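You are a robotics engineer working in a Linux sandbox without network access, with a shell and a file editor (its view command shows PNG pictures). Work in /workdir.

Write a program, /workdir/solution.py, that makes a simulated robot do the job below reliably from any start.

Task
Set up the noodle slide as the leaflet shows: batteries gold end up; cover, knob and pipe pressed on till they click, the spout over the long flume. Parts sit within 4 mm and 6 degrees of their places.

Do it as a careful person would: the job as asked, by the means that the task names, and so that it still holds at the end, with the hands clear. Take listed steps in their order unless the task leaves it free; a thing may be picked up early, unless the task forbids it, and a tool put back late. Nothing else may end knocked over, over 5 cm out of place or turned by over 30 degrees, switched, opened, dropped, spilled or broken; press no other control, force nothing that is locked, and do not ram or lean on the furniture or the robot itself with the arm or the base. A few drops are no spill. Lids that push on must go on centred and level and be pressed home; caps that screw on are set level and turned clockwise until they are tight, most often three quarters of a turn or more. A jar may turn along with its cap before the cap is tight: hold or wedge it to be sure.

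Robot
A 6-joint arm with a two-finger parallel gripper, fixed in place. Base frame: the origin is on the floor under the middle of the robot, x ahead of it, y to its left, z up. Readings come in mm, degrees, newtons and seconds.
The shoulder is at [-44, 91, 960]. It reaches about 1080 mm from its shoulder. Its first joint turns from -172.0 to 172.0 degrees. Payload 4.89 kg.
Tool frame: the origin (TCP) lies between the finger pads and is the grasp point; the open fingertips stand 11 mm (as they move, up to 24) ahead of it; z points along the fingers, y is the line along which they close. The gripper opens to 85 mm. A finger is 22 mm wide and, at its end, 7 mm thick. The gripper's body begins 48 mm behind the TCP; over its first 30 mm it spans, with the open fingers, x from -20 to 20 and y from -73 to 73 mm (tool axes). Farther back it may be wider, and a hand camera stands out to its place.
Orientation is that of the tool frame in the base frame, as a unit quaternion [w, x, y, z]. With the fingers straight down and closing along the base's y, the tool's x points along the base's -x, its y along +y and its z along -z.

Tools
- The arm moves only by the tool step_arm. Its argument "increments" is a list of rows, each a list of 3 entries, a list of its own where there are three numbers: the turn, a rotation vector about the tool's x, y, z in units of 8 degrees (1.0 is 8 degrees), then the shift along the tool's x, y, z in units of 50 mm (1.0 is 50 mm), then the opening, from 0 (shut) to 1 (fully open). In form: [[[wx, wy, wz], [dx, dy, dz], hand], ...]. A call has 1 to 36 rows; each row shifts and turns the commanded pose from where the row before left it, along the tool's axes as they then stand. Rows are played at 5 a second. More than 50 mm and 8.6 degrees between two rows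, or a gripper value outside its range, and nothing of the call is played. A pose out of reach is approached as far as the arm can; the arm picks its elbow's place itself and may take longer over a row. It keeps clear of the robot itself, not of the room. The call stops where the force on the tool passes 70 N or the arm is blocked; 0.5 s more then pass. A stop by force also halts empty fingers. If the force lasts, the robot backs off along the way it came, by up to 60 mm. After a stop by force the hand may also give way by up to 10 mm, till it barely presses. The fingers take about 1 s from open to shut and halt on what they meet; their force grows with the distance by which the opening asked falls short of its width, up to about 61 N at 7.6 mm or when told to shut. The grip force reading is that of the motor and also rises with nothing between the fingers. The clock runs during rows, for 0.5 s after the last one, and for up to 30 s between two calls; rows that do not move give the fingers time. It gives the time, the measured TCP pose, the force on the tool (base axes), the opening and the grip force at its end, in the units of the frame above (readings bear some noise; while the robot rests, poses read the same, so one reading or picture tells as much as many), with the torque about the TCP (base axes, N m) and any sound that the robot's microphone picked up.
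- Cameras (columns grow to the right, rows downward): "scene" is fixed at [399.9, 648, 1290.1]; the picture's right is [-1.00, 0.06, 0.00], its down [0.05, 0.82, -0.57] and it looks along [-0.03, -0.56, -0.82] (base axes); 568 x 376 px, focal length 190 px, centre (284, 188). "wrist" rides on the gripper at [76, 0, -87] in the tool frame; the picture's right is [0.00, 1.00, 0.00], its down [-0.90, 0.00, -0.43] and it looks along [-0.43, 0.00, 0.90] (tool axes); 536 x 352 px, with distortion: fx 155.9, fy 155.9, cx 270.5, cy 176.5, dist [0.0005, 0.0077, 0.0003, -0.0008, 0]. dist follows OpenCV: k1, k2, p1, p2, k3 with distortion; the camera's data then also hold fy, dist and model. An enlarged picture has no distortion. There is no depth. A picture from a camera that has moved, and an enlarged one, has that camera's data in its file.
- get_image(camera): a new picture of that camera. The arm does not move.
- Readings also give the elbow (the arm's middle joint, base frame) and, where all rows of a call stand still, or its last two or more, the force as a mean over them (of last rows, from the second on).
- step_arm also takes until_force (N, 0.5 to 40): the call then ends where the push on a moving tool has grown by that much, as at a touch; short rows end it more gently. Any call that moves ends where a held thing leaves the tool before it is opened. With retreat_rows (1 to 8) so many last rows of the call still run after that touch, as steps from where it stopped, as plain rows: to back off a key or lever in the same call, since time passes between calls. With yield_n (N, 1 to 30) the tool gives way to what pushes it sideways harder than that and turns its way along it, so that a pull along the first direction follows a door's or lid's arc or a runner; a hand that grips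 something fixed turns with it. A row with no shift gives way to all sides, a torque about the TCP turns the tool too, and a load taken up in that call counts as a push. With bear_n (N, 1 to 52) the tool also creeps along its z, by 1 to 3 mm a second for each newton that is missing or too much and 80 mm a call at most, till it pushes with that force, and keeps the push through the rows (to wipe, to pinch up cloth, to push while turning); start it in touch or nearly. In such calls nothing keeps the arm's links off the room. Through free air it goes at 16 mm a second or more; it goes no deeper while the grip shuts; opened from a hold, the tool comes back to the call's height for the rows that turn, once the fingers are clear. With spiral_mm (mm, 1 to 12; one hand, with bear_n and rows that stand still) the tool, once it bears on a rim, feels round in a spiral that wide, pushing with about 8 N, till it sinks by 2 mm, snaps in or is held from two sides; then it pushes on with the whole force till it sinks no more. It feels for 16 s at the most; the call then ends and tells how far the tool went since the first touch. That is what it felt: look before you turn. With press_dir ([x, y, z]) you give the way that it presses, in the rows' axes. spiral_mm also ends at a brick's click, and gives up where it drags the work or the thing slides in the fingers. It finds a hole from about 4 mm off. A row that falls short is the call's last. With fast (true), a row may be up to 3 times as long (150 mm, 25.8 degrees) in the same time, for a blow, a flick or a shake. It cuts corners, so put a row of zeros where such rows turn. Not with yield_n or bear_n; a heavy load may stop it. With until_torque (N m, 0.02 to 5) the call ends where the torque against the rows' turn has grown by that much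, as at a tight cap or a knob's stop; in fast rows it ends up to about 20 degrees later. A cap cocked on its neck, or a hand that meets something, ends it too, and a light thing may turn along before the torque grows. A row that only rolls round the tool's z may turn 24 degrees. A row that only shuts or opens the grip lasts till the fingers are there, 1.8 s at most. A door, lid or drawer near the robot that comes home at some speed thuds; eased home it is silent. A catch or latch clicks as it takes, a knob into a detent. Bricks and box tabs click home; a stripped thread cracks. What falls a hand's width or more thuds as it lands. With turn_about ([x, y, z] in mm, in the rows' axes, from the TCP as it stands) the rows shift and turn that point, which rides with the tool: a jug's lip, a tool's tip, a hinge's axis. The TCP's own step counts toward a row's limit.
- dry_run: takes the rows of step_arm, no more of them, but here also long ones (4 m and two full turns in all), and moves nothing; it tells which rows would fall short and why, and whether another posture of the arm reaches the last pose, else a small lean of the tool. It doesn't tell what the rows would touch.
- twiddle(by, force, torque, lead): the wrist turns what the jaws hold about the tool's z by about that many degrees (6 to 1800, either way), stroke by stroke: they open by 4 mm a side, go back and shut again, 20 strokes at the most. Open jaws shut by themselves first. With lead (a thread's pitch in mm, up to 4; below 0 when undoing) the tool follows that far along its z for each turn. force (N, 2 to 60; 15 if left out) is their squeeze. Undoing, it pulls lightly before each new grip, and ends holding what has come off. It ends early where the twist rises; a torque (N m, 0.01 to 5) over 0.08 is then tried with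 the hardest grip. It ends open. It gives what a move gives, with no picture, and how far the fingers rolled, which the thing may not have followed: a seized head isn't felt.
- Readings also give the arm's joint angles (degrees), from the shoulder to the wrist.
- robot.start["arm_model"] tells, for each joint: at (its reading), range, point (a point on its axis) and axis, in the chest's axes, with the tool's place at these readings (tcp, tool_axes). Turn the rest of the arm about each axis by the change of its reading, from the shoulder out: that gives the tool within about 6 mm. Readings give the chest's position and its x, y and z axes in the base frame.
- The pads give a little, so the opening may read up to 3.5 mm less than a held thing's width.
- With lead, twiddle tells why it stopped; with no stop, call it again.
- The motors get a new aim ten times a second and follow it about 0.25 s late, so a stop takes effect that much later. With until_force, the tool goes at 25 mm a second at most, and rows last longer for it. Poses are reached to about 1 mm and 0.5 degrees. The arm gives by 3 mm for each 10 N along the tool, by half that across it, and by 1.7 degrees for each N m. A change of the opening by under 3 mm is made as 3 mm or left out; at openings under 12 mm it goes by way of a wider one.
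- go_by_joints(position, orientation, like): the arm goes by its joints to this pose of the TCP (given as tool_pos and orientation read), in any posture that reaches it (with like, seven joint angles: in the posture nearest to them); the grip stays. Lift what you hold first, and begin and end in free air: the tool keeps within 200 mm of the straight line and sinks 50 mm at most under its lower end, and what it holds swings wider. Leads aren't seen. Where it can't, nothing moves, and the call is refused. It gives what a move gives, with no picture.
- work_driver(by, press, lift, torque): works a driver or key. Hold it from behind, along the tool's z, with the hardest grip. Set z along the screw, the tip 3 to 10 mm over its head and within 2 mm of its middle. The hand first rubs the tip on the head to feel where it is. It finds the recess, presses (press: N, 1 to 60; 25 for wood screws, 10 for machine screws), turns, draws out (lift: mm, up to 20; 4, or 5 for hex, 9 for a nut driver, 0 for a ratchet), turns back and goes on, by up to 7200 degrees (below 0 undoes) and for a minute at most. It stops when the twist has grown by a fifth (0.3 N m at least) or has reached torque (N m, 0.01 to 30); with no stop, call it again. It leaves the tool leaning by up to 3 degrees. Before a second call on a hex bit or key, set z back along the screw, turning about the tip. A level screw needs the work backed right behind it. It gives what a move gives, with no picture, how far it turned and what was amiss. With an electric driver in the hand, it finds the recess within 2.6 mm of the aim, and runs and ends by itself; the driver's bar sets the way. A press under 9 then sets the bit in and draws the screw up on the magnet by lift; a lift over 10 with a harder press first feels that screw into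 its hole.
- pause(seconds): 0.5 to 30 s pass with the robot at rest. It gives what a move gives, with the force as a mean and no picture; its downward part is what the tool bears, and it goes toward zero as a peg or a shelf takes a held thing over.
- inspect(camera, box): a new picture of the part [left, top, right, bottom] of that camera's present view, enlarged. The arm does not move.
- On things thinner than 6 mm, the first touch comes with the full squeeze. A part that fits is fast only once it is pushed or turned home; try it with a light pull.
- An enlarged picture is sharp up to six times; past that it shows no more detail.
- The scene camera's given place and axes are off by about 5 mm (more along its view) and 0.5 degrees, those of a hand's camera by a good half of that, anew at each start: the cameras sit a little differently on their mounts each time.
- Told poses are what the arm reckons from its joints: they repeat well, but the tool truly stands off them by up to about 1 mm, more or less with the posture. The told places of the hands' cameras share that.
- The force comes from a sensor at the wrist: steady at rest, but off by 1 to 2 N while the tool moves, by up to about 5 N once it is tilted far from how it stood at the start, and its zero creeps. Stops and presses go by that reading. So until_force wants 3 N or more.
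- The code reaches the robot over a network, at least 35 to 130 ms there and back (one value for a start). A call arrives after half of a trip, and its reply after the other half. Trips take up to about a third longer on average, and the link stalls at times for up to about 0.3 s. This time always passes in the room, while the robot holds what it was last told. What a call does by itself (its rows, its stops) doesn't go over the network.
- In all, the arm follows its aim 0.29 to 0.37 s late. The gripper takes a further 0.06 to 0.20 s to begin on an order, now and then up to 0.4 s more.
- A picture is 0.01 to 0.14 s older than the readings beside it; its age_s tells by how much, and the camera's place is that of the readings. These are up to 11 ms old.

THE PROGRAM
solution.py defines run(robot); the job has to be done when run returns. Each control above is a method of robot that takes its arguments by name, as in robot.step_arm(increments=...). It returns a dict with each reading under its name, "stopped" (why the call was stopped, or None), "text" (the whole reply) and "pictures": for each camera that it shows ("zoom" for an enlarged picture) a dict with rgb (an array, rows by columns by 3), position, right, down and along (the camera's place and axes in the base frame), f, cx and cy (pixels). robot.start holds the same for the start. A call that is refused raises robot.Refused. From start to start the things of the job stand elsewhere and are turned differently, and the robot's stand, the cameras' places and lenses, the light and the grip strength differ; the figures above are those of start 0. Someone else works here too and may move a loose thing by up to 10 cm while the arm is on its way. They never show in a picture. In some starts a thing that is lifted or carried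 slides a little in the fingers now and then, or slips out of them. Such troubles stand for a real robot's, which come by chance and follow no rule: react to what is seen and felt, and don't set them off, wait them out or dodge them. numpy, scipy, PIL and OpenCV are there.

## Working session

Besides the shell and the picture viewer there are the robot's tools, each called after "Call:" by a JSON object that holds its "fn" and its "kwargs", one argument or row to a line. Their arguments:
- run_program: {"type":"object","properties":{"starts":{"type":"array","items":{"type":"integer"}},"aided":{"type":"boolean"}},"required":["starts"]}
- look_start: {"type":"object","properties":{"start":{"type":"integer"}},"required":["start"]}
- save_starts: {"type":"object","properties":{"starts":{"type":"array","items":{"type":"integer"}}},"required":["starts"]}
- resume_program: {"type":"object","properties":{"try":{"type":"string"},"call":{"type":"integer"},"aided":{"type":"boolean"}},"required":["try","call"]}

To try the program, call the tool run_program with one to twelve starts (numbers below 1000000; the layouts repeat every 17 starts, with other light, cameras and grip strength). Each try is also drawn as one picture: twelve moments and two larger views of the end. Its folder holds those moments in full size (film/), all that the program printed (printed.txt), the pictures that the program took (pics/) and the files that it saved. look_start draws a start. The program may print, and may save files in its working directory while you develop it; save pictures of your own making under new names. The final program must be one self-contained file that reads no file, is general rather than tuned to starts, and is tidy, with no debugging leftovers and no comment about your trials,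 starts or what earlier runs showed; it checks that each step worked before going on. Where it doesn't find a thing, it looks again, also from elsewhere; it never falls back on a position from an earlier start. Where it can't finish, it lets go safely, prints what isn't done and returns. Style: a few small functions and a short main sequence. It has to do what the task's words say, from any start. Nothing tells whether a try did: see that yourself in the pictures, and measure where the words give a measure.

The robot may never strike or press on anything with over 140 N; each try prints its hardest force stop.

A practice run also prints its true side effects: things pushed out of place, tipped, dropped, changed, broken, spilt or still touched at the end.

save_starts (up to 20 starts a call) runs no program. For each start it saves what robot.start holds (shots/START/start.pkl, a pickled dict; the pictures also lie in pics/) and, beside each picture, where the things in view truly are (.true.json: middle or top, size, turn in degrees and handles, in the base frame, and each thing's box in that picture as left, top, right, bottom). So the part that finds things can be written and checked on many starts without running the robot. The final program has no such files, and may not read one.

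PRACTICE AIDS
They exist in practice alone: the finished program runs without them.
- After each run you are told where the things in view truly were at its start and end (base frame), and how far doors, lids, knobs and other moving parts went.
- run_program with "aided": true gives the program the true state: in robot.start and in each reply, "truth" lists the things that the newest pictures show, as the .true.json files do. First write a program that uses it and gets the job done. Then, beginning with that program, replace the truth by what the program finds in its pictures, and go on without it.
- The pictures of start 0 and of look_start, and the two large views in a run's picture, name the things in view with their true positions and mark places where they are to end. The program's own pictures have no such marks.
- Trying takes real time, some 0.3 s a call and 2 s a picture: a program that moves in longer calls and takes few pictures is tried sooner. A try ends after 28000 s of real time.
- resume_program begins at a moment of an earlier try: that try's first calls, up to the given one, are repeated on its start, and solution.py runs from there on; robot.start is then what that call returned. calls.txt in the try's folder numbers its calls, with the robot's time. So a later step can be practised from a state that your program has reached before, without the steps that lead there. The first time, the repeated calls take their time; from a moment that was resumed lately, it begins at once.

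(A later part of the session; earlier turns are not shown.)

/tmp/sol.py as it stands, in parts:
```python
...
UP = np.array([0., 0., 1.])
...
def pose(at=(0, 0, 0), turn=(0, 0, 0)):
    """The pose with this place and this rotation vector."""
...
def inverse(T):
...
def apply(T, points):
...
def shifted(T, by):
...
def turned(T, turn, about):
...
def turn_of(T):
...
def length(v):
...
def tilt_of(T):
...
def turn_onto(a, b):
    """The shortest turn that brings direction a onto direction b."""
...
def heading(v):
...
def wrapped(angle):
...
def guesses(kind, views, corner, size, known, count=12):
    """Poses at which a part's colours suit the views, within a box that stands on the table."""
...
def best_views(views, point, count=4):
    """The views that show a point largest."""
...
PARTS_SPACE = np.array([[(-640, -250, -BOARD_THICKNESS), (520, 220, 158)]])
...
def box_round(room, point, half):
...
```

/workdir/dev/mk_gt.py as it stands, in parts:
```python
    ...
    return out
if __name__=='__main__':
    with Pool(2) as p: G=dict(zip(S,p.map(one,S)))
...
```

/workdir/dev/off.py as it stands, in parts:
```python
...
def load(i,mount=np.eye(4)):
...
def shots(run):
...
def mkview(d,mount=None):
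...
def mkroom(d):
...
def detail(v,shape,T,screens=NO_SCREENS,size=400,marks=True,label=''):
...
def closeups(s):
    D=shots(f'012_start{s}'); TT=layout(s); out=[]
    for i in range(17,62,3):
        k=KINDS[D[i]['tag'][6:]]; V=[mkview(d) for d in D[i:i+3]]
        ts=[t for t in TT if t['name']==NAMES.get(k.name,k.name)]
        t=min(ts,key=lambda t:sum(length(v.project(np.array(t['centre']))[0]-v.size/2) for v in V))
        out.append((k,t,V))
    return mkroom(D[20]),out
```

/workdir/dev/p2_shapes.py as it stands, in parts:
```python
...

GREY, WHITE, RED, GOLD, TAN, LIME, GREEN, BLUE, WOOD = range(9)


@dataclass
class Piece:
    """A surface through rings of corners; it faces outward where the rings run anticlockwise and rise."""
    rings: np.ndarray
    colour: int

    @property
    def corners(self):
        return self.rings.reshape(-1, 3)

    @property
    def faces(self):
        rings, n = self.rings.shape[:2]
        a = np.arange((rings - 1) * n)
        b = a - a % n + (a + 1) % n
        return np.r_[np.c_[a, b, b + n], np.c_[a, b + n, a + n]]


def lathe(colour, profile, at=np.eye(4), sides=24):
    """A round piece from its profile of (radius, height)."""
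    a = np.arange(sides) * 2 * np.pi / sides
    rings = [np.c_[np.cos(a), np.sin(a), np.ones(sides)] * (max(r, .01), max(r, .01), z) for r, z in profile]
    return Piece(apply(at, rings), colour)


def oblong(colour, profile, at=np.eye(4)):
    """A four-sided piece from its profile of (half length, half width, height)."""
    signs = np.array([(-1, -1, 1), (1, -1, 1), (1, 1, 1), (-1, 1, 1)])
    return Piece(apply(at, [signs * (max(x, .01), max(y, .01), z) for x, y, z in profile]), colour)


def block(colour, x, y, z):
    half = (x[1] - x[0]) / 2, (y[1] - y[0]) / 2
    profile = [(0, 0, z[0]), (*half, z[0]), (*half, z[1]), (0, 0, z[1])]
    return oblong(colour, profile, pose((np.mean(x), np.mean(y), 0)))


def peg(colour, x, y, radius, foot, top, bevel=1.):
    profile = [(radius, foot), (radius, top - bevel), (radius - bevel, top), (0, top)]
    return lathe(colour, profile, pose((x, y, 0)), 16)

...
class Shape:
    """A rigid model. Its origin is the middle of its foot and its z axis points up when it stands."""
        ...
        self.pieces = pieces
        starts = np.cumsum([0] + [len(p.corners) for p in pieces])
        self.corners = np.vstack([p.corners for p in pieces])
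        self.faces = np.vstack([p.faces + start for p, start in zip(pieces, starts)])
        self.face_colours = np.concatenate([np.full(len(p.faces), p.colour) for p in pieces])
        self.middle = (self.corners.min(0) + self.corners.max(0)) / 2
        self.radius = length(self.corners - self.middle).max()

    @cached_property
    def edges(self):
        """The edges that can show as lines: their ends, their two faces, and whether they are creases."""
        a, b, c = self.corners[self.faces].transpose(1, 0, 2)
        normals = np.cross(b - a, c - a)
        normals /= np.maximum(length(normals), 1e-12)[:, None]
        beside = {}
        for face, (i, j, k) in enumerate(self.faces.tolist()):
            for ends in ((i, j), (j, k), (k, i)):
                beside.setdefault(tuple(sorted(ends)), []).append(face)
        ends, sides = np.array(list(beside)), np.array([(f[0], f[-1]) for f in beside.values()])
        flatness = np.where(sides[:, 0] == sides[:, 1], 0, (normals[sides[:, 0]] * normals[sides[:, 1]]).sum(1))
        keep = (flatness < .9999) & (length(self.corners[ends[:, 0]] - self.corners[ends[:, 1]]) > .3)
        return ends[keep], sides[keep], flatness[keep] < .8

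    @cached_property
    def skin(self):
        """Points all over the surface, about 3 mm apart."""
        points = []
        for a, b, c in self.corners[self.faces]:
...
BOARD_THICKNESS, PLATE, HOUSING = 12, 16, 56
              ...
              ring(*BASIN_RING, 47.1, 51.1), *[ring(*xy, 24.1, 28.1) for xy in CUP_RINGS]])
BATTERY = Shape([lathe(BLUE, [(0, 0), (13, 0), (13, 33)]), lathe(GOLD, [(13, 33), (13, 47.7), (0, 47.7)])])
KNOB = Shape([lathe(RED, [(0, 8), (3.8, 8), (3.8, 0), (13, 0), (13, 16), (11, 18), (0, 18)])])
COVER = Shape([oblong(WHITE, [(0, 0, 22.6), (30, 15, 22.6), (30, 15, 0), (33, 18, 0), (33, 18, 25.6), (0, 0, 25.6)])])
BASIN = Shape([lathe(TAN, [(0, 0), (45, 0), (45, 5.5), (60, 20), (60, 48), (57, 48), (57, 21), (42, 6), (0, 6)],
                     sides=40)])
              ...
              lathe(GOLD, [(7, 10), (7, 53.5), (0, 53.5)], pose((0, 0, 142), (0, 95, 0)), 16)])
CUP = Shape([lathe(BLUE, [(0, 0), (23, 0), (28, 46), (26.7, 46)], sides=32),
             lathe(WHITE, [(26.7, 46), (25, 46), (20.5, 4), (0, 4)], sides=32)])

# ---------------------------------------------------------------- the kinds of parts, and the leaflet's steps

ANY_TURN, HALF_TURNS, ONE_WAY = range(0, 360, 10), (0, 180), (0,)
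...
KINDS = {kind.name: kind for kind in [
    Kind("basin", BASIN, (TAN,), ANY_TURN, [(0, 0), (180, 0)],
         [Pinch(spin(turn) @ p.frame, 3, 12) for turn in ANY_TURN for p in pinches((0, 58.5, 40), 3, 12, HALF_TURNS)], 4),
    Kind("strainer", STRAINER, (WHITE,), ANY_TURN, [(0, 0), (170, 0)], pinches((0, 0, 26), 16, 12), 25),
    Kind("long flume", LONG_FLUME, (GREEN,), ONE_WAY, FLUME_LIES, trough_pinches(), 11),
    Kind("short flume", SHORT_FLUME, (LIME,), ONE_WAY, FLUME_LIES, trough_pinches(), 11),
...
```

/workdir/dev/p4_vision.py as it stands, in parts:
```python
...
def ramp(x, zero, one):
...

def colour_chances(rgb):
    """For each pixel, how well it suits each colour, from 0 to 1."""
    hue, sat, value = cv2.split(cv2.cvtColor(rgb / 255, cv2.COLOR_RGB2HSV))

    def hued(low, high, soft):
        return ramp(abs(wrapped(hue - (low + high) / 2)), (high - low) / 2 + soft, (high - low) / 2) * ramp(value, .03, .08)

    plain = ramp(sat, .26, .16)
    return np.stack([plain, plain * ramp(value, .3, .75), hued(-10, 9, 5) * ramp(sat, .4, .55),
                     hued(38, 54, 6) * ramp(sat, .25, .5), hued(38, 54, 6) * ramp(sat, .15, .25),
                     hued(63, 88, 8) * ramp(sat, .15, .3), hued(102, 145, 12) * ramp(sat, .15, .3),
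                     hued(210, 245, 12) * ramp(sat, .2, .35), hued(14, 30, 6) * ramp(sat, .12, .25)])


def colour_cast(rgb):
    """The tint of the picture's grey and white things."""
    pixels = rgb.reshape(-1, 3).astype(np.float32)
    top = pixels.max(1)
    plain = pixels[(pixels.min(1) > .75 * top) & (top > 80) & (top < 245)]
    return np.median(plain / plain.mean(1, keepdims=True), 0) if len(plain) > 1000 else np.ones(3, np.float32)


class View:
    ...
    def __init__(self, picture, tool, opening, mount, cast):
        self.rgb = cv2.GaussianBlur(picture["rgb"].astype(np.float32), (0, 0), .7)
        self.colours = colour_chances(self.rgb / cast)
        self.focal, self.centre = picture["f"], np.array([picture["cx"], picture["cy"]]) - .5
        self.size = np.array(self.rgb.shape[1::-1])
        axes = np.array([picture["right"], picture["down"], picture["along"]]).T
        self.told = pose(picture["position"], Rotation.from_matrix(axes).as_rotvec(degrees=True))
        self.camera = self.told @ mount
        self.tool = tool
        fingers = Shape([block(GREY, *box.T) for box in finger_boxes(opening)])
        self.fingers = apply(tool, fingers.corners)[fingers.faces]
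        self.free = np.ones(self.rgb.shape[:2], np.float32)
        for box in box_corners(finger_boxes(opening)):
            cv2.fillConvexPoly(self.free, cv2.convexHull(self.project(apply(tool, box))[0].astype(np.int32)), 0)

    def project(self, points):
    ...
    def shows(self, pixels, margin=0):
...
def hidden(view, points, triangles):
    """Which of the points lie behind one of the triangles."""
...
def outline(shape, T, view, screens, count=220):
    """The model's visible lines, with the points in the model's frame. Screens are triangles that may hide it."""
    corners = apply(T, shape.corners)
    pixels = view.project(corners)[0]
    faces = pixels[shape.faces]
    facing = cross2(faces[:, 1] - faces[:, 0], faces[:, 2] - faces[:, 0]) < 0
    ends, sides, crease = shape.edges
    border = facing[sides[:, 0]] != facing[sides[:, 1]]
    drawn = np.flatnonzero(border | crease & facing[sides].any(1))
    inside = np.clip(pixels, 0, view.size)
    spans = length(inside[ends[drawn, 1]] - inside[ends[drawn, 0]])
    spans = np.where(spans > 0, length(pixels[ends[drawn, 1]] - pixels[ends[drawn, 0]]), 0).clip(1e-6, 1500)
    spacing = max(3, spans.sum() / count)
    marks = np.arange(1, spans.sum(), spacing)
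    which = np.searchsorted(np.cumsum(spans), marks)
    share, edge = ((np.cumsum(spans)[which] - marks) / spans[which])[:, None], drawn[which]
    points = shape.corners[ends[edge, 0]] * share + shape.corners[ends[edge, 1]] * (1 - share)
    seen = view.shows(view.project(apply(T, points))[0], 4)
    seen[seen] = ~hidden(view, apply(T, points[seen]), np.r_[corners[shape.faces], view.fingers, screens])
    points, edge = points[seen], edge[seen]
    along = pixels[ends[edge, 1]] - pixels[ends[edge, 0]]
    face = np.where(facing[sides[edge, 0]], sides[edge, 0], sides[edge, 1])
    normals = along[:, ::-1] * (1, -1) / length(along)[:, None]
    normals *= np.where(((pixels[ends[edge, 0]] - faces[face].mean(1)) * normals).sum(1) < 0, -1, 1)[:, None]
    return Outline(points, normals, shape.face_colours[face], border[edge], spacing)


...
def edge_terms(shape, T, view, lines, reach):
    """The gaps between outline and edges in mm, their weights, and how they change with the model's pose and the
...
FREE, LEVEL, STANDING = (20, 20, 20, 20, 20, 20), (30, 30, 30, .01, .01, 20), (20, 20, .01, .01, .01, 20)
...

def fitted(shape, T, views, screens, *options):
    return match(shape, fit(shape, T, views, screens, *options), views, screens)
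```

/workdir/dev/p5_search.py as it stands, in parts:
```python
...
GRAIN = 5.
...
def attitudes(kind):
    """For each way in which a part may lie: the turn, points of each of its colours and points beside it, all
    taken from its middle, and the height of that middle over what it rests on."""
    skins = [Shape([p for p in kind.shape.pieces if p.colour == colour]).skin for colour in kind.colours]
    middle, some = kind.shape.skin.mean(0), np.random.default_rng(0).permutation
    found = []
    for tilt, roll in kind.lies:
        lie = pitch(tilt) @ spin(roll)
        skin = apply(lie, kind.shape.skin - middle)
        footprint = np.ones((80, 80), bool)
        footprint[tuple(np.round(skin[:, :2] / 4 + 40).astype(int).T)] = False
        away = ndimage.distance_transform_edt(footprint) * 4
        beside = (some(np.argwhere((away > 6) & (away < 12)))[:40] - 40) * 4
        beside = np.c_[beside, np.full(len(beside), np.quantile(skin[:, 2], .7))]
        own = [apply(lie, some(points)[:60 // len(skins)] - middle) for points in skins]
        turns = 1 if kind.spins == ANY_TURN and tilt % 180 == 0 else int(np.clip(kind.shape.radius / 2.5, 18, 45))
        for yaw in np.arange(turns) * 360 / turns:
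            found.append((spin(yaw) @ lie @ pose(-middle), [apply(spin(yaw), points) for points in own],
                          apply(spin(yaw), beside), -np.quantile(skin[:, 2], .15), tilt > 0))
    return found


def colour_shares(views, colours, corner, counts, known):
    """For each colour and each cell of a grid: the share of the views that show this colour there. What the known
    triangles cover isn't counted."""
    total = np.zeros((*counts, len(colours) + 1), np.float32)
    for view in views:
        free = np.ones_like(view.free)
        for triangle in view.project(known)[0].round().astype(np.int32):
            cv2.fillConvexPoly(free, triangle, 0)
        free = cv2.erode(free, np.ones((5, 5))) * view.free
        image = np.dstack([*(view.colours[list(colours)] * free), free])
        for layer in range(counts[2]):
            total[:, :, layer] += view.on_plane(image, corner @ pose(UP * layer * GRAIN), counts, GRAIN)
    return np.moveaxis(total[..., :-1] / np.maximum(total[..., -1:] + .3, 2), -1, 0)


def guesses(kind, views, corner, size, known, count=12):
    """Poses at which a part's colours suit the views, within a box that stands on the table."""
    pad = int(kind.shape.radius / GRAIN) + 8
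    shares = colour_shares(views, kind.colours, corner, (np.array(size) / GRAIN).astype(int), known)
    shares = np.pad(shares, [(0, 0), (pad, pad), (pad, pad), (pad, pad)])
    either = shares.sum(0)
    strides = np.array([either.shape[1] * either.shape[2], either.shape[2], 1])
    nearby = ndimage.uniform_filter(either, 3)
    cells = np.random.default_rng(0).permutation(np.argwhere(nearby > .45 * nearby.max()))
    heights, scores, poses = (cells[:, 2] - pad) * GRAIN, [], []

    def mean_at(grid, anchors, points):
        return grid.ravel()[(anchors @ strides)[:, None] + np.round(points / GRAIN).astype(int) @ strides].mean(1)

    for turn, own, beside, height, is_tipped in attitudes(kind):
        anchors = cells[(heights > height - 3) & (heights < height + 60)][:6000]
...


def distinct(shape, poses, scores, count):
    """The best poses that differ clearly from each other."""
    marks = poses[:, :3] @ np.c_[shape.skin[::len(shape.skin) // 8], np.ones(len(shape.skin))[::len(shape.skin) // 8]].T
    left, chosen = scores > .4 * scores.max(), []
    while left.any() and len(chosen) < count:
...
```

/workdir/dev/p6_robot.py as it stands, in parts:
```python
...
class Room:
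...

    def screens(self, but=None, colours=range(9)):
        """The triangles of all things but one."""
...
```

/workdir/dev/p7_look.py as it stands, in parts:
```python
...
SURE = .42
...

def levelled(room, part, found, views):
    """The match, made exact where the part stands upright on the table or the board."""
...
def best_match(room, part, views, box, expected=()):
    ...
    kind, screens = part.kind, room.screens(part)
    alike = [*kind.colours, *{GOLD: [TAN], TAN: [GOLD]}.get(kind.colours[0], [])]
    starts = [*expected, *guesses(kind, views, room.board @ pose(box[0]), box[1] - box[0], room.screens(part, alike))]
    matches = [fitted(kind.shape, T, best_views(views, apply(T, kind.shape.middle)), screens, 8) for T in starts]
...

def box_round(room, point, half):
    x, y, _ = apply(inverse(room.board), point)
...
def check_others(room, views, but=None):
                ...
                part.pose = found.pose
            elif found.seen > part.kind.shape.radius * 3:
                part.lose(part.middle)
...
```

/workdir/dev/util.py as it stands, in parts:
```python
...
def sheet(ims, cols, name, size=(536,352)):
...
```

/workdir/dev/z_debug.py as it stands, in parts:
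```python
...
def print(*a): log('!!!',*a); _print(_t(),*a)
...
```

View /workdir/v.png

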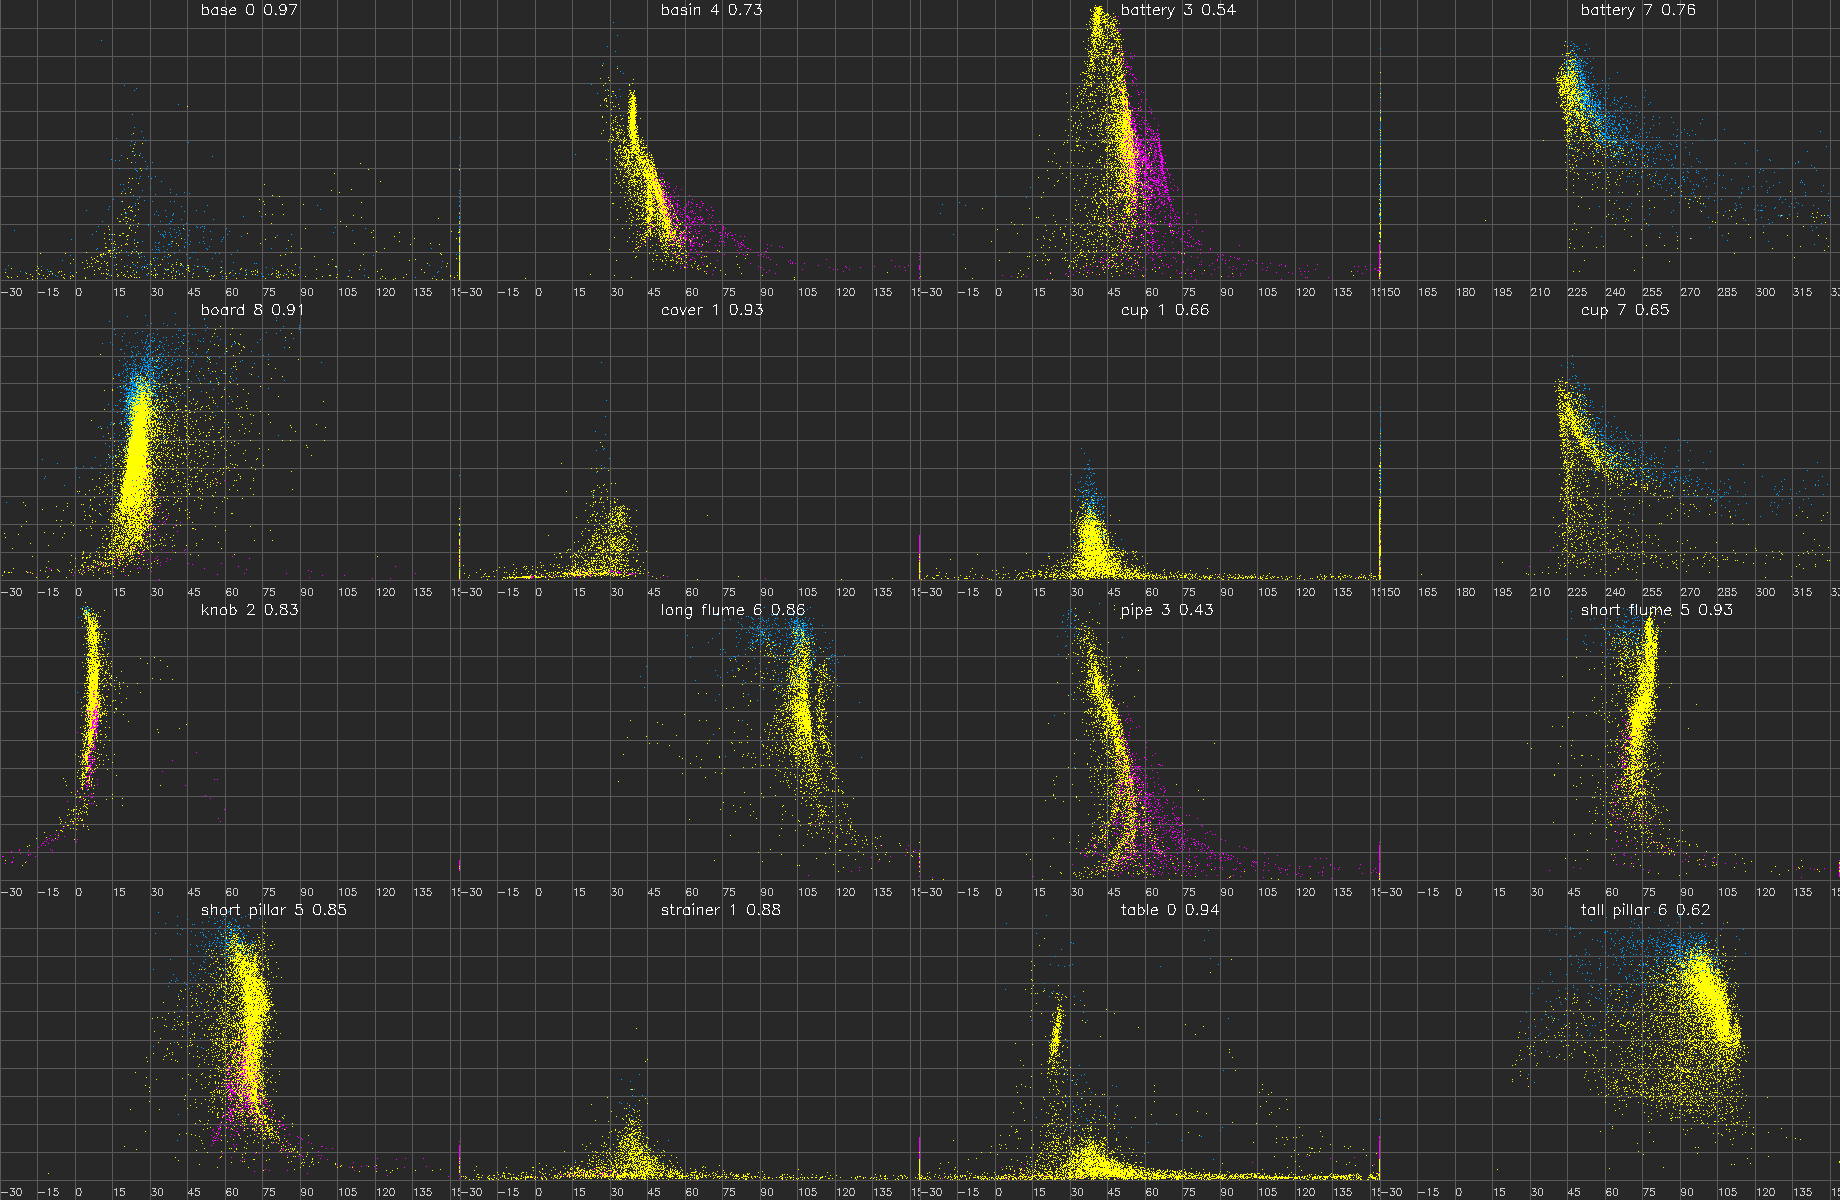

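```bash
cd /workdir/dev; cp -r /workdir/dev /tmp/dev_bak1; python3 - <<'E'
import re
p=open('p2_shapes.py').read()
p=p.replace("GREY, WHITE, RED, GOLD, TAN, LIME, GREEN, BLUE, WOOD = range(9)","GREY, WHITE, RED, GOLD, LIME, GREEN, BLUE, WOOD = COLOURS = range(8)")
p=p.replace("lathe(TAN,","lathe(GOLD,").replace("(TAN,)","(GOLD,)")
p=p.replace('''    @cached_property
    def skin(self):''','''    @cached_property
    def patches(self):
        """Equal patches that make up the surface: their middles, their areas as outward vectors, their colours."""
        corners, chance = self.corners[self.faces], np.random.default_rng(0)
        areas = np.cross(corners[:, 1] - corners[:, 0], corners[:, 2] - corners[:, 0]) / 2
        size = length(areas).sum() / 300
        face = np.searchsorted(np.cumsum(length(areas)), (np.arange(300) + .5) * size)
        middles = (corners[face] * chance.dirichlet((1, 1, 1), 300)[..., None]).sum(1)
        return middles, areas[face] * size / length(areas[face])[:, None], self.face_colours[face]

    @cached_property
    def skin(self):''')
open('p2_shapes.py','w').write(p)
p=open('p4_vision.py').read()
a=p.index('def colour_chances'); b=p.index('def colour_cast')
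p=p[:a]+'''def colour_chances(rgb, cast):
    """For each pixel, how well it suits each colour, from 0 to 1. Glare may hide gold or lime."""
    clipped = ramp(rgb.max(2), 235, 255)
    hue, sat, value = cv2.split(cv2.cvtColor(rgb / 255 / cast ** (1 - clipped[..., None]), cv2.COLOR_RGB2HSV))

    def hued(low, high, soft, pale):
        off = abs(wrapped(hue - (low + high) / 2)) - (high - low) / 2
        return ramp(off, soft, 0) * ramp(sat, pale, pale + .12) * ramp(value, .03, .08)

    plain, glare = ramp(sat, .32, .2), ramp(value, .85, .95) * ramp(sat, .3, .2) * .5
    gold = hued(43 - 7 * ramp(sat, .3, .5), 56 + 5 * clipped, 5, .1)
    lime = hued(63 - 4 * clipped, 82, 6, .12)
    return np.stack([plain, plain * ramp(value, .2, .55), hued(-10, 9, 4, .28), np.maximum(gold, glare),
                     np.maximum(lime, glare * .6), hued(90, 130, 10, .15), hued(215, 260, 20, .14), hued(14, 30, 6, .1)])


'''+p[b:]
p=p.replace("colour_chances(self.rgb / cast)","colour_chances(self.rgb, cast)")
a=p.index('@dataclass\nclass Match'); b=p.index('def fitted')
p=p[:a]+'''@dataclass
class Match:
    """How well a model suits the views at a pose: the length of its visible lines and the share of them that lies on
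    edges, its visible area and the share of that which has the right colour."""
    pose: np.ndarray
    lines: float
    on_edges: float
    area: float
    in_colour: float

    @property
    def worth(self):
        return self.lines * (self.on_edges - .4) + self.area * (self.in_colour - .6) / 8

    @property
    def share(self):
        return self.on_edges * ramp(self.in_colour, .2, .7)


def colour_terms(shape, T, view, screens):
    """The model's visible area, and how much of that has the right colour."""
    middles, areas, colours = shape.patches
    points = apply(T, middles)
    toward = view.camera[:3, 3] - points
    seen = (areas @ T[:3, :3].T * toward).sum(1) / length(toward)
    pixels = view.project(points)[0]
    shown = (seen > 0) & view.shows(pixels)
    shown[shown] = ~hidden(view, points[shown], np.r_[apply(T, shape.corners)[shape.faces], view.fingers, screens])
    column, row = pixels[shown].round().astype(int).T
    return seen[shown].sum(), seen[shown] @ view.colours[colours[shown], row, column]


def match(shape, T, views, screens):
    sums = np.full(4, 1e-6)
    for view in views:
        lines = outline(shape, T, view, screens)
        if len(lines.points):
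            gap, weight, _, grain = edge_terms(shape, T, view, lines, 1)
            spans = lines.spacing * grain * np.where(lines.is_border, 1, .35)
            found = spans @ (weight * ramp(abs(gap), .5 + 1.6 * grain, .3 + .7 * grain))
            sums += spans.sum(), found, *colour_terms(shape, T, view, screens)
    count = max(len(views), 1)
    return Match(T, sums[0] / count, sums[1] / (sums[0] + 1), sums[2] / count, sums[3] / (sums[2] + 1))


'''+p[b:]
open('p4_vision.py','w').write(p)
p=open('p6_robot.py').read()
p=p.replace("colours=range(9)","colours=COLOURS"); open('p6_robot.py','w').write(p)
p=open('p7_look.py').read()
p=p.replace("    alike = [*kind.colours, *{GOLD: [TAN], TAN: [GOLD]}.get(kind.colours[0], [])]\n","").replace("room.screens(part, alike)","room.screens(part, kind.colours)").replace("found.seen","found.lines"); open('p7_look.py','w').write(p)
E
cat > t_gt.py <<'E'
from off import *
from multiprocessing import Pool
cv2.setNumThreads(1)
G=pickle.load(open('gt.pkl','rb'))
def gtroom(s,D):
    room=mkroom(D[20]); L=list(G[s])
    for p in room.parts:
        g=next(g for g in L if g[0]==p.kind.name); L=[x for x in L if x is not g]; p.pose=g[1]; p.gi=[x is g for x in G[s]].index(True)
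    return room
def one(s):
    D=shots(f'012_start{s}'); room=gtroom(s,D); V=[mkview(d) for d in D[7:17]]; out=[]
    for p in room.parts:
        C=[mkview(d) for d in D[17+3*p.gi:20+3*p.gi]]; sc=room.screens(p)
        a=match(p.kind.shape,p.pose,best_views(V,p.middle),sc); b=match(p.kind.shape,p.pose,C,sc)
        out.append((p.kind.name,a.on_edges,a.in_colour,a.worth,b.on_edges,b.in_colour,b.worth))
    return out
if __name__=='__main__':
    with Pool(2) as p: R=sum(p.map(one,list(G)),[])
    for k in KINDS:
        X=np.array([r[1:] for r in R if r[0]==k]); print(f'{k:13}',' | '.join('%.2f %.2f'%(a,b) for a,b in zip(X.min(0),np.median(X,0))))
E
export OMP_NUM_THREADS=1 OPENBLAS_NUM_THREADS=1; time python3 t_gt.py
```

```text
basin         0.47 0.64 | 0.77 0.86 | 340.02 503.28 | 0.52 0.64 | 0.78 0.88 | 381.09 647.57
strainer      0.74 0.89 | 0.95 0.97 | 797.57 892.71 | 0.75 0.89 | 0.94 0.97 | 793.26 864.21
long flume    0.48 0.65 | 0.82 0.91 | 332.33 588.40 | 0.50 0.69 | 0.85 0.94 | 383.76 664.66
short flume   0.53 0.68 | 0.90 0.94 | 387.30 577.25 | 0.69 0.78 | 0.92 0.94 | 579.55 674.28
pipe          0.67 0.79 | 0.71 0.87 | 161.74 295.10 | 0.78 0.90 | 0.67 0.88 | 216.61 367.06
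tall pillar   0.56 0.74 | 0.64 0.74 | 55.91 106.39 | 0.61 0.72 | 0.68 0.74 | 60.60 90.37
short pillar  0.53 0.76 | 0.68 0.82 | 31.91 84.51 | 0.62 0.82 | 0.83 0.92 | 59.94 97.87
battery       0.55 0.72 | 0.66 0.80 | 35.95 77.81 | 0.59 0.78 | 0.83 0.87 | 55.36 89.03
cup           0.30 0.46 | 0.69 0.75 | 17.23 82.64 | 0.37 0.51 | 0.66 0.75 | 24.09 104.73
knob          0.63 0.84 | 0.67 0.90 | 49.54 81.68 | 0.80 0.91 | 0.79 0.97 | 67.76 88.00
cover         0.68 0.93 | 0.95 0.97 | 194.48 257.91 | 0.78 0.92 | 0.95 0.98 | 216.09 252.09
real	0m13.204s
user	0m25.180s
sys	0m0.563s
```

```bash
cd /workdir/dev; python3 - <<'E'
p=open('p2_shapes.py').read()
a=p.index('CUP = Shape'); b=p.index('# ---------------------------------------------------------------- the kinds')
p=p[:a]+'''CUP = Shape([lathe(BLUE, [(0, 0), (23, 0), (27.6, 46)], sides=32), lathe(WHITE, [(27.2, 46), (20.5, 4), (0, 4)], sides=32)])


'''+p[b:]
open('p2_shapes.py','w').write(p)
p=open('p4_vision.py').read()
p=p.replace("    border = facing[sides[:, 0]] != facing[sides[:, 1]]\n","    border = (facing[sides[:, 0]] != facing[sides[:, 1]]) | (sides[:, 0] == sides[:, 1]) & facing[sides[:, 0]]\n")
open('p4_vision.py','w').write(p)
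p=open('p7_look.py').read()
a=p.index('def levelled'); b=p.index('def box_round')
p=p[:a]+'''def upright(room, T):
    """The nearest pose at which a part stands on the board or, beside that, on the table."""
    x, y, z = apply(inverse(room.board), T[:3, 3])
    rise = -z - BOARD_THICKNESS * (abs(x) > 440 or abs(y) > 165)
    return shifted(turned(T, turn_onto(T[:3, 2], UP), T[:3, 3]), UP * rise)


def twisted(shape, T):
    """The pose turned in steps about the shape's longest axis, and end for end."""
    size, core = np.ptp(shape.corners, axis=0), apply(T, np.median(shape.skin, 0))
    axis = T[:3, size.argmax()]
    turns = [axis * angle for angle in (-15, 15, *range(30, 331, 30))]
    return [turned(T, turn, core) for turn in turns] + [turned(T, UP * 180, apply(T, shape.middle))]


def best_match(room, part, views, box, expected=()):
    """The best match for a part within a box of the board's frame, or None. Standing upright is likeliest."""
    kind, screens = part.kind, room.screens(part)

    def tried(T, reach, slack):
        return fitted(kind.shape, T, best_views(views, apply(T, kind.shape.middle)), screens, reach, slack)

    def worth(found):
        return found.worth + .06 * found.lines * np.allclose(found.pose, upright(room, found.pose), atol=.05)

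    starts = [*expected, *guesses(kind, views, room.board @ pose(box[0]), box[1] - box[0], room.screens(part, kind.colours))]
    matches = [tried(T, 8, FREE) for T in starts]
    matches += [tried(upright(room, T), 10, STANDING) for T in starts if tilt_of(T) < 10]
    if not matches:
        return None
    best = max(matches, key=worth)
    if kind.spins != ANY_TURN or tilt_of(best.pose) > 45:
        best = max([best] + [tried(T, 6, FREE) for T in twisted(kind.shape, best.pose)], key=worth)
    best = max(best, tried(best.pose, 5, FREE), tried(upright(room, best.pose), 5, STANDING), key=worth)
    return best if best.share > SURE else None


'''+p[b:]
open('p7_look.py','w').write(p)
E
cat > t_survey.py <<'E'
from off import *
import sys
from multiprocessing import Pool
cv2.setNumThreads(1)
G=pickle.load(open('gt.pkl','rb'))
def perr(kind,T,s):
    c=apply(T,kind.shape.middle); g=min([g[1] for g in G[s] if g[0]==kind.name],key=lambda g:length(apply(g,kind.shape.middle)-c))
    E=inverse(g)@T; tw=0 if kind.spins==ANY_TURN else min(abs(wrapped(heading(E[:3,0])-x)) for x in kind.spins)
    return length(apply(g,kind.shape.middle)-c),max(tilt_of(E),tw)
def one(s):
    D=shots(f'012_start{s}'); V=[mkview(d) for d in D[7:17]]; room=mkroom(D[20]); out=[]; t0=time.process_time(); res=[]
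    for part in room.lost:
        f=best_match(room,part,V,PARTS_SPACE[0]); part.pose=f and f.pose
        if f is None: out.append(f'{part.kind.name}: NONE'); continue
        e,a=perr(part.kind,f.pose,s)
        if e>1.5 or a>2 or f.share<.52: out.append(f"{part.kind.name}: {f.share:.2f}"+(f" ERR {e:.1f} {a:.0f}" if e>1.5 or a>2 else ''))
    pickle.dump([(p.kind.name,p.pose) for p in room.parts],open(f'/tmp/sv{s}.pkl','wb'))
    return f'{s} [{time.process_time()-t0:.0f}s] '+'; '.join(out)
if __name__=='__main__':
    with Pool(2) as p:
        for r in p.imap(one,[int(a) for a in sys.argv[1:]] or list(G)): print(r,flush=True)
E
export OMP_NUM_THREADS=1 OPENBLAS_NUM_THREADS=1; python3 t_gt.py | grep -E 'cup|batt|pipe'; time python3 t_survey.py
```

```text
pipe          0.67 0.78 | 0.71 0.87 | 171.91 305.48 | 0.78 0.89 | 0.67 0.88 | 226.26 384.97
battery       0.57 0.72 | 0.66 0.80 | 50.46 95.90 | 0.58 0.78 | 0.83 0.87 | 61.63 103.81
cup           0.48 0.65 | 0.75 0.79 | 99.49 143.33 | 0.49 0.71 | 0.69 0.78 | 80.31 141.42
17 [34s] cover: NONE
18 [35s] long flume: 0.76 ERR 1.6 2
19 [32s] pipe: 0.82 ERR 1.6 2; short pillar: 0.75 ERR 2.0 1; short pillar: 0.67 ERR 1.5 0
20 [31s] long flume: 0.66 ERR 3.3 2; pipe: 0.92 ERR 1.0 2
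21 [31s] basin: 0.55 ERR 1.8 0; long flume: 0.63 ERR 9.9 22; pipe: 0.83 ERR 1.8 4; tall pillar: 0.66 ERR 1.9 2; cup: 0.63 ERR 3.2 3; cup: 0.57 ERR 1.6 0
22 [32s] long flume: 0.66 ERR 2.8 6; cup: 0.71 ERR 2.3 2; knob: 0.88 ERR 1.1 3; cover: 0.64 ERR 265.4 52
23 [30s] 
24 [30s] pipe: 0.88 ERR 0.9 4
25 [33s] 
26 [29s] pipe: 0.75 ERR 2.2 5
27 [30s] 
31 [30s] pipe: 0.90 ERR 7.9 25; cup: 0.87 ERR 2.6 2; cover: NONE
real	3m12.692s
user	6m19.161s
sys	0m1.087s
```

```bash
cd /workdir/dev; python3 - <<'E'
p=open('p5_search.py').read()
p=p.replace("""        beside = (some(np.argwhere((away > 6) & (away < 12)))[:40] - 40) * 4
        beside = np.c_[beside, np.full(len(beside), np.quantile(skin[:, 2], .7))]
""","""        beside = (some(np.argwhere((away > 6) & (away < 12)))[:42] - 40) * 4
        beside = np.c_[beside, np.full(42, np.quantile(skin[:, 2], .7))][np.argsort(heading(beside.T))]
""")
p=p.replace("""        image = np.dstack([*(view.colours[list(colours)] * free), free])
""","""        brightness = view.rgb.min(2) / 255 if colours == (WHITE,) else 1
        image = np.dstack([*(view.colours[list(colours)] * brightness * free), free])
""")
a=p.index("    def mean_at"); b=p.index("def distinct")
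p=p[:a]+'''    def at(grid, anchors, points):
        return grid.ravel()[(anchors @ strides)[:, None] + np.round(points / GRAIN).astype(int) @ strides]

    for turn, own, beside, height, is_tipped in attitudes(kind):
        anchors = cells[(heights > height - 3) & (heights < height + 60)][:6000]
        inside = sum(at(grid, anchors, points).mean(1) for grid, points in zip(shares, own)) / len(own)
        inside -= .02 * is_tipped + .004 * np.maximum((anchors[:, 2] - pad) * GRAIN - height - 28, 0)
        sides = at(either, anchors, beside).reshape(-1, 6, 7).mean(2)
        for score, entries in zip((inside - sides.mean(1), inside - sides.max(1)), found):
            entries += [(score[best], corner @ shifted(turn, (anchors[best] - pad) * GRAIN))
                        for best in np.argsort(-score)[:30]]
    return [T for entries in found if entries for T in distinct(kind.shape, entries, count)]


'''+p[b:]
p=p.replace("heights, scores, poses = (cells[:, 2] - pad) * GRAIN, [], []","heights, found = (cells[:, 2] - pad) * GRAIN, ([], [])")
p=p.replace("known, count=12):\n    \"\"\"Poses at which a part's colours suit the views, within a box that stands on the table.\"\"\"","known, count=8):\n    \"\"\"Poses in a box on the table at which a part's colours stand out, on the whole or against every side.\"\"\"")
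p=p.replace('''def distinct(shape, poses, scores, count):
    """The best poses that differ clearly from each other."""
''','''def distinct(shape, entries, count):
    """Of the (score, pose) entries, the best poses that differ clearly from each other."""
    scores, poses = map(np.array, zip(*entries))
''').replace("left, chosen = scores > .4 * scores.max(), []","left, chosen = scores > scores.max() - .4, []")
open('p5_search.py','w').write(p)
E
cat > t_one.py <<'E'
from t_gt import *
from t_survey import perr
import off
name=sys.argv[1]
def one(s):
    D=shots(f'012_start{s}'); room=gtroom(s,D); V=[mkview(d) for d in D[7:17]]
    names=list(KINDS); 
    for p in room.parts:
        if names.index(p.kind.name)>=names.index(name): p.pose=None
    p=next(p for p in room.parts if p.kind.name==name); box=PARTS_SPACE[0]
    g=guesses(p.kind,V,room.board@pose(box[0]),box[1]-box[0],room.screens(p,p.kind.colours))
    f=best_match(room,p,V,box)
    return f"{s} "+' '.join('%.0f/%.0f'%perr(p.kind,T,s) for T in g)+' => '+('NONE' if not f else '%.2f %.1f/%.0f'%(f.share,*perr(p.kind,f.pose,s)))
with Pool(2) as p: print('\n'.join(p.map(one,[int(a) for a in sys.argv[2:]] or list(G))))
E
export OMP_NUM_THREADS=1 OPENBLAS_NUM_THREADS=1; time python3 t_one.py cover
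```

```text
17 711/81 801/20 711/81 11/20 808/90 716/90 188/90 208/90 13/26 12/26 21/20 20/21 323/90 303/90 12/21 438/21 => 0.93 0.0/0
18 7/20 3/20 8/180 4/20 8/180 6/90 3/20 6/90 7/20 3/20 3/180 10/20 3/20 6/90 6/90 8/180 => 0.93 0.5/0
19 10/20 892/80 10/20 858/20 7/90 10/20 8/20 9/20 10/20 8/20 12/180 10/20 10/20 10/33 9/20 8/90 => 0.88 0.9/0
20 9/20 9/20 10/20 9/20 13/20 14/20 9/33 10/20 9/20 10/20 9/20 9/20 13/20 13/20 13/180 12/90 => 0.95 1.1/0
21 9/20 9/20 9/20 8/20 10/90 13/180 9/33 14/33 9/20 9/20 13/180 8/20 9/20 13/20 13/20 417/20 => 0.74 0.9/0
22 815/49 5/17 2/101 812/58 14/26 14/4 824/89 5/4 5/17 14/26 14/10 15/36 6/15 3/163 2/96 87/107 => 0.95 1.3/1
23 6/20 8/20 8/32 7/90 6/20 7/21 10/180 16/21 6/20 8/32 15/20 8/20 16/20 7/90 15/26 21/20 => 0.93 0.3/0
24 7/20 14/20 6/20 4/90 15/20 6/20 14/20 15/20 14/20 14/20 7/20 15/20 6/20 15/20 18/180 6/20 => 0.97 0.8/0
25 819/76 5/21 14/21 820/91 815/110 367/18 810/29 16/18 14/28 22/39 367/18 367/110 16/18 22/18 5/21 457/39 => 0.94 0.3/2
26 10/20 15/0 14/20 19/20 19/20 19/33 11/180 12/20 12/20 12/20 15/0 22/20 11/180 14/20 21/90 19/20 => 0.90 0.9/0
27 7/20 8/20 13/90 7/20 12/90 17/20 8/33 17/20 7/0 8/33 8/180 12/90 8/20 5/90 17/20 26/20 => 0.96 0.3/0
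31 10/11 10/4 724/44 10/79 15/11 11/38 11/34 22/30 10/31 11/75 29/105 11/4 11/37 11/38 23/53 14/162 => 0.93 0.9/0
real	0m38.629s
user	1m15.427s
sys	0m0.461s
```

```bash
cd /workdir/dev; cat > t_close.py <<'E'
from t_gt import *
from t_survey import perr
def one(s):
    D=shots(f'012_start{s}'); room=gtroom(s,D); out=[]; t0=time.process_time(); r=np.random.default_rng(s)
    for p in room.parts:
        C=[mkview(d) for d in D[17+3*p.gi:20+3*p.gi]]
        f=best_match(room,p,C,box_round(room,p.middle+r.normal(0,8,3),60))
        if f is None: out.append(p.kind.name+' NONE'); continue
        e,a=perr(p.kind,f.pose,s)
        if e>1 or a>1.5 or f.share<.55: out.append(f"{p.kind.name}: {f.share:.2f} ERR {e:.1f} {a:.0f}")
    return f'{s} [{time.process_time()-t0:.0f}s] '+'; '.join(out)
with Pool(2) as p: print('\n'.join(p.map(one,[int(a) for a in sys.argv[1:]] or list(G))))
E
export OMP_NUM_THREADS=1 OPENBLAS_NUM_THREADS=1; time python3 t_close.py
```

```text
multiprocessing.pool.RemoteTraceback: 
"""
Traceback (most recent call last):
  File "/workdir/dev/t_close.py", line 7, in one
    f=best_match(room,p,C,box_round(room,p.middle+r.normal(0,8,3),60))
  File "/tmp/sol.py", line 1076, in best_match
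    starts = [*expected, *guesses(kind, views, room.board @ pose(box[0]), box[1] - box[0], room.screens(part, kind.colours))]
                          ~~~~~~~^^^^^^^^^^^^^^^^^^^^^^^^^^^^^^^^^^^^^^^^^^^^^^^^^^^^^^^^^^^^^^^^^^^^^^^^^^^^^^^^^^^^^^^^^^^
  File "/tmp/sol.py", line 758, in guesses
    for turn, own, beside, height, is_tipped in attitudes(kind):
                                                ~~~~~~~~~^^^^^^
  File "/tmp/sol.py", line 719, in attitudes
    beside = np.c_[beside, np.full(42, np.quantile(skin[:, 2], .7))][np.argsort(heading(beside.T))]
             ~~~~~^^^^^^^^^^^^^^^^^^^^^^^^^^^^^^^^^^^^^^^^^^^^^^^^^^
ValueError: all the input array dimensions except for the concatenation axis must match exactly, but along dimension 0, the array at index 0 has size 40 and the array at index 1 has size 42
"""

The above exception was the direct cause of the following exception:

Traceback (most recent call last):
  File "/workdir/dev/t_close.py", line 12, in <module>
    with Pool(2) as p: print('\n'.join(p.map(one,[int(a) for a in sys.argv[1:]] or list(G))))
                                       ~~~~~^^^^^^^^^^^^^^^^^^^^^^^^^^^^^^^^^^^^^^^^^^^^^^^
ValueError: all the input array dimensions except for the concatenation axis must match exactly, but along dimension 0, the array at index 0 has size 40 and the array at index 1 has size 42

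real	0m55.989s
user	1m48.209s
sys	0m0.303s
```

```bash
cd /workdir/dev; python3 - <<'E'
p=open('p5_search.py').read()
p=p.replace("""        beside = (some(np.argwhere((away > 6) & (away < 12)))[:42] - 40) * 4
        beside = np.c_[beside, np.full(42, np.quantile(skin[:, 2], .7))][np.argsort(heading(beside.T))]
""","""        beside = (np.argwhere((away > 6) & (away < 12)) - 40) * 4
        beside = beside[np.argsort(heading(beside.T))[np.arange(42) * len(beside) // 42]]
        beside = np.c_[beside, np.full(42, np.quantile(skin[:, 2], .7))]
""")
open('p5_search.py','w').write(p)
E
export OMP_NUM_THREADS=1 OPENBLAS_NUM_THREADS=1; time python3 t_close.py
```

```text
17 [40s] short flume: 0.69 ERR 3.7 0
18 [37s] basin: 0.62 ERR 1.8 3; knob: 0.66 ERR 0.6 70
19 [40s] pipe: 0.83 ERR 1.9 2; tall pillar: 0.68 ERR 1.7 0; short pillar: 0.81 ERR 2.9 0; short pillar: 0.78 ERR 3.1 0; battery: 0.77 ERR 2.3 1; battery: 0.78 ERR 2.0 1; cup: 0.65 ERR 2.8 2; cup: 0.72 ERR 2.5 1; cover: 0.90 ERR 2.1 1
20 [37s] long flume: 0.68 ERR 3.8 3; pipe: 0.94 ERR 0.4 2
21 [36s] long flume: 0.62 ERR 3.7 16; short flume: 0.70 ERR 4.4 0; pipe: 0.89 ERR 0.9 2
22 [37s] long flume: 0.67 ERR 2.7 0; short flume: 0.74 ERR 4.3 0; knob: 0.93 ERR 0.3 2
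23 [37s] 
24 [35s] long flume: 0.78 ERR 2.0 3
25 [38s] long flume: 0.58 ERR 2.2 0; short pillar: 0.86 ERR 1.5 0; battery: 0.77 ERR 1.6 0; battery: 0.80 ERR 1.4 0
26 [40s] basin: 0.55 ERR 2.1 4; long flume: 0.63 ERR 1.5 0; short flume: 0.79 ERR 1.6 1; short pillar: 0.78 ERR 2.1 0; battery: 0.75 ERR 1.9 1; battery: 0.77 ERR 1.9 1; cup: 0.66 ERR 1.9 0
27 [36s] pipe: 0.89 ERR 33.9 149
31 [39s] cup: 0.86 ERR 0.3 2
real	3m47.640s
user	7m31.548s
sys	0m0.358s
```

```bash
cd /workdir/dev; cat > t_c1.py <<'E'
from t_gt import *
from t_survey import perr
ims=[]
for a in sys.argv[1:]:
    s,name=a.split(':'); s=int(s); D=shots(f'012_start{s}'); room=gtroom(s,D); r=np.random.default_rng(s)
    for p in room.parts:
        n=r.normal(0,8,3)
        if p.kind.name==name: break
    C=[mkview(d) for d in D[17+3*p.gi:20+3*p.gi]]; sc=room.screens(p)
    f=best_match(room,p,C,box_round(room,p.middle+n,60)); g=match(p.kind.shape,p.pose,C,sc); h=fitted(p.kind.shape,p.pose,C,sc,4,FREE)
    for m in f,g,h: print(a,(inverse(p.pose)@m.pose)[:3,3].round(1),turn_of(inverse(p.pose)@m.pose).round(1),'lines %.0f %.2f area %.0f %.2f worth %.0f'%(m.lines,m.on_edges,m.area,m.in_colour,m.worth))
    ims+=[detail(v,p.kind.shape,f.pose,sc,size=560) for v in C]
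sheet(ims,3,'/workdir/v.png',(560,560))
E
python3 t_c1.py "22:short flume" "21:long flume" 27:pipe 18:knob
```

```text
22:short flume [ 4.3  0.1 -0. ] [ 0. -0.  0.] lines 915 0.74 area 7245 0.93 worth 612
22:short flume [0. 0. 0.] [0. 0. 0.] lines 945 0.75 area 7263 0.95 worth 646
22:short flume [-0.  -0.8  0.9] [-1.1  0.   0.2] lines 912 0.78 area 7269 0.95 worth 664
21:long flume [ -0.9 -10.5  -1.5] [-16.2   1.9   1.8] lines 1087 0.62 area 8926 0.84 worth 507
21:long flume [0. 0. 0.] [0. 0. 0.] lines 1014 0.50 area 8895 0.85 worth 378
21:long flume [1.2 7.9 2.3] [ 9.5  0.9 -1.3] lines 1124 0.56 area 8820 0.84 worth 443
27:pipe [ 0.6  0.5 -0. ] [   0.1    0.1 -148.9] lines 441 0.89 area 3272 0.86 worth 319
27:pipe [0. 0. 0.] [0. 0. 0.] lines 512 0.93 area 3659 0.86 worth 390
27:pipe [ 0.7  0.6 -0.2] [ 0.1 -0.1 -0.4] lines 514 0.92 area 3661 0.87 worth 388
18:knob [-8.1 -1.4  5.4] [48.  60.7 81.2] lines 128 0.66 area 608 0.93 worth 58
18:knob [0. 0. 0.] [0. 0. 0.] lines 112 0.92 area 576 0.98 worth 86
18:knob [ 0.4 -0.1  0. ] [ 0.  -0.4 -1.7] lines 112 0.92 area 574 0.98 worth 86
```

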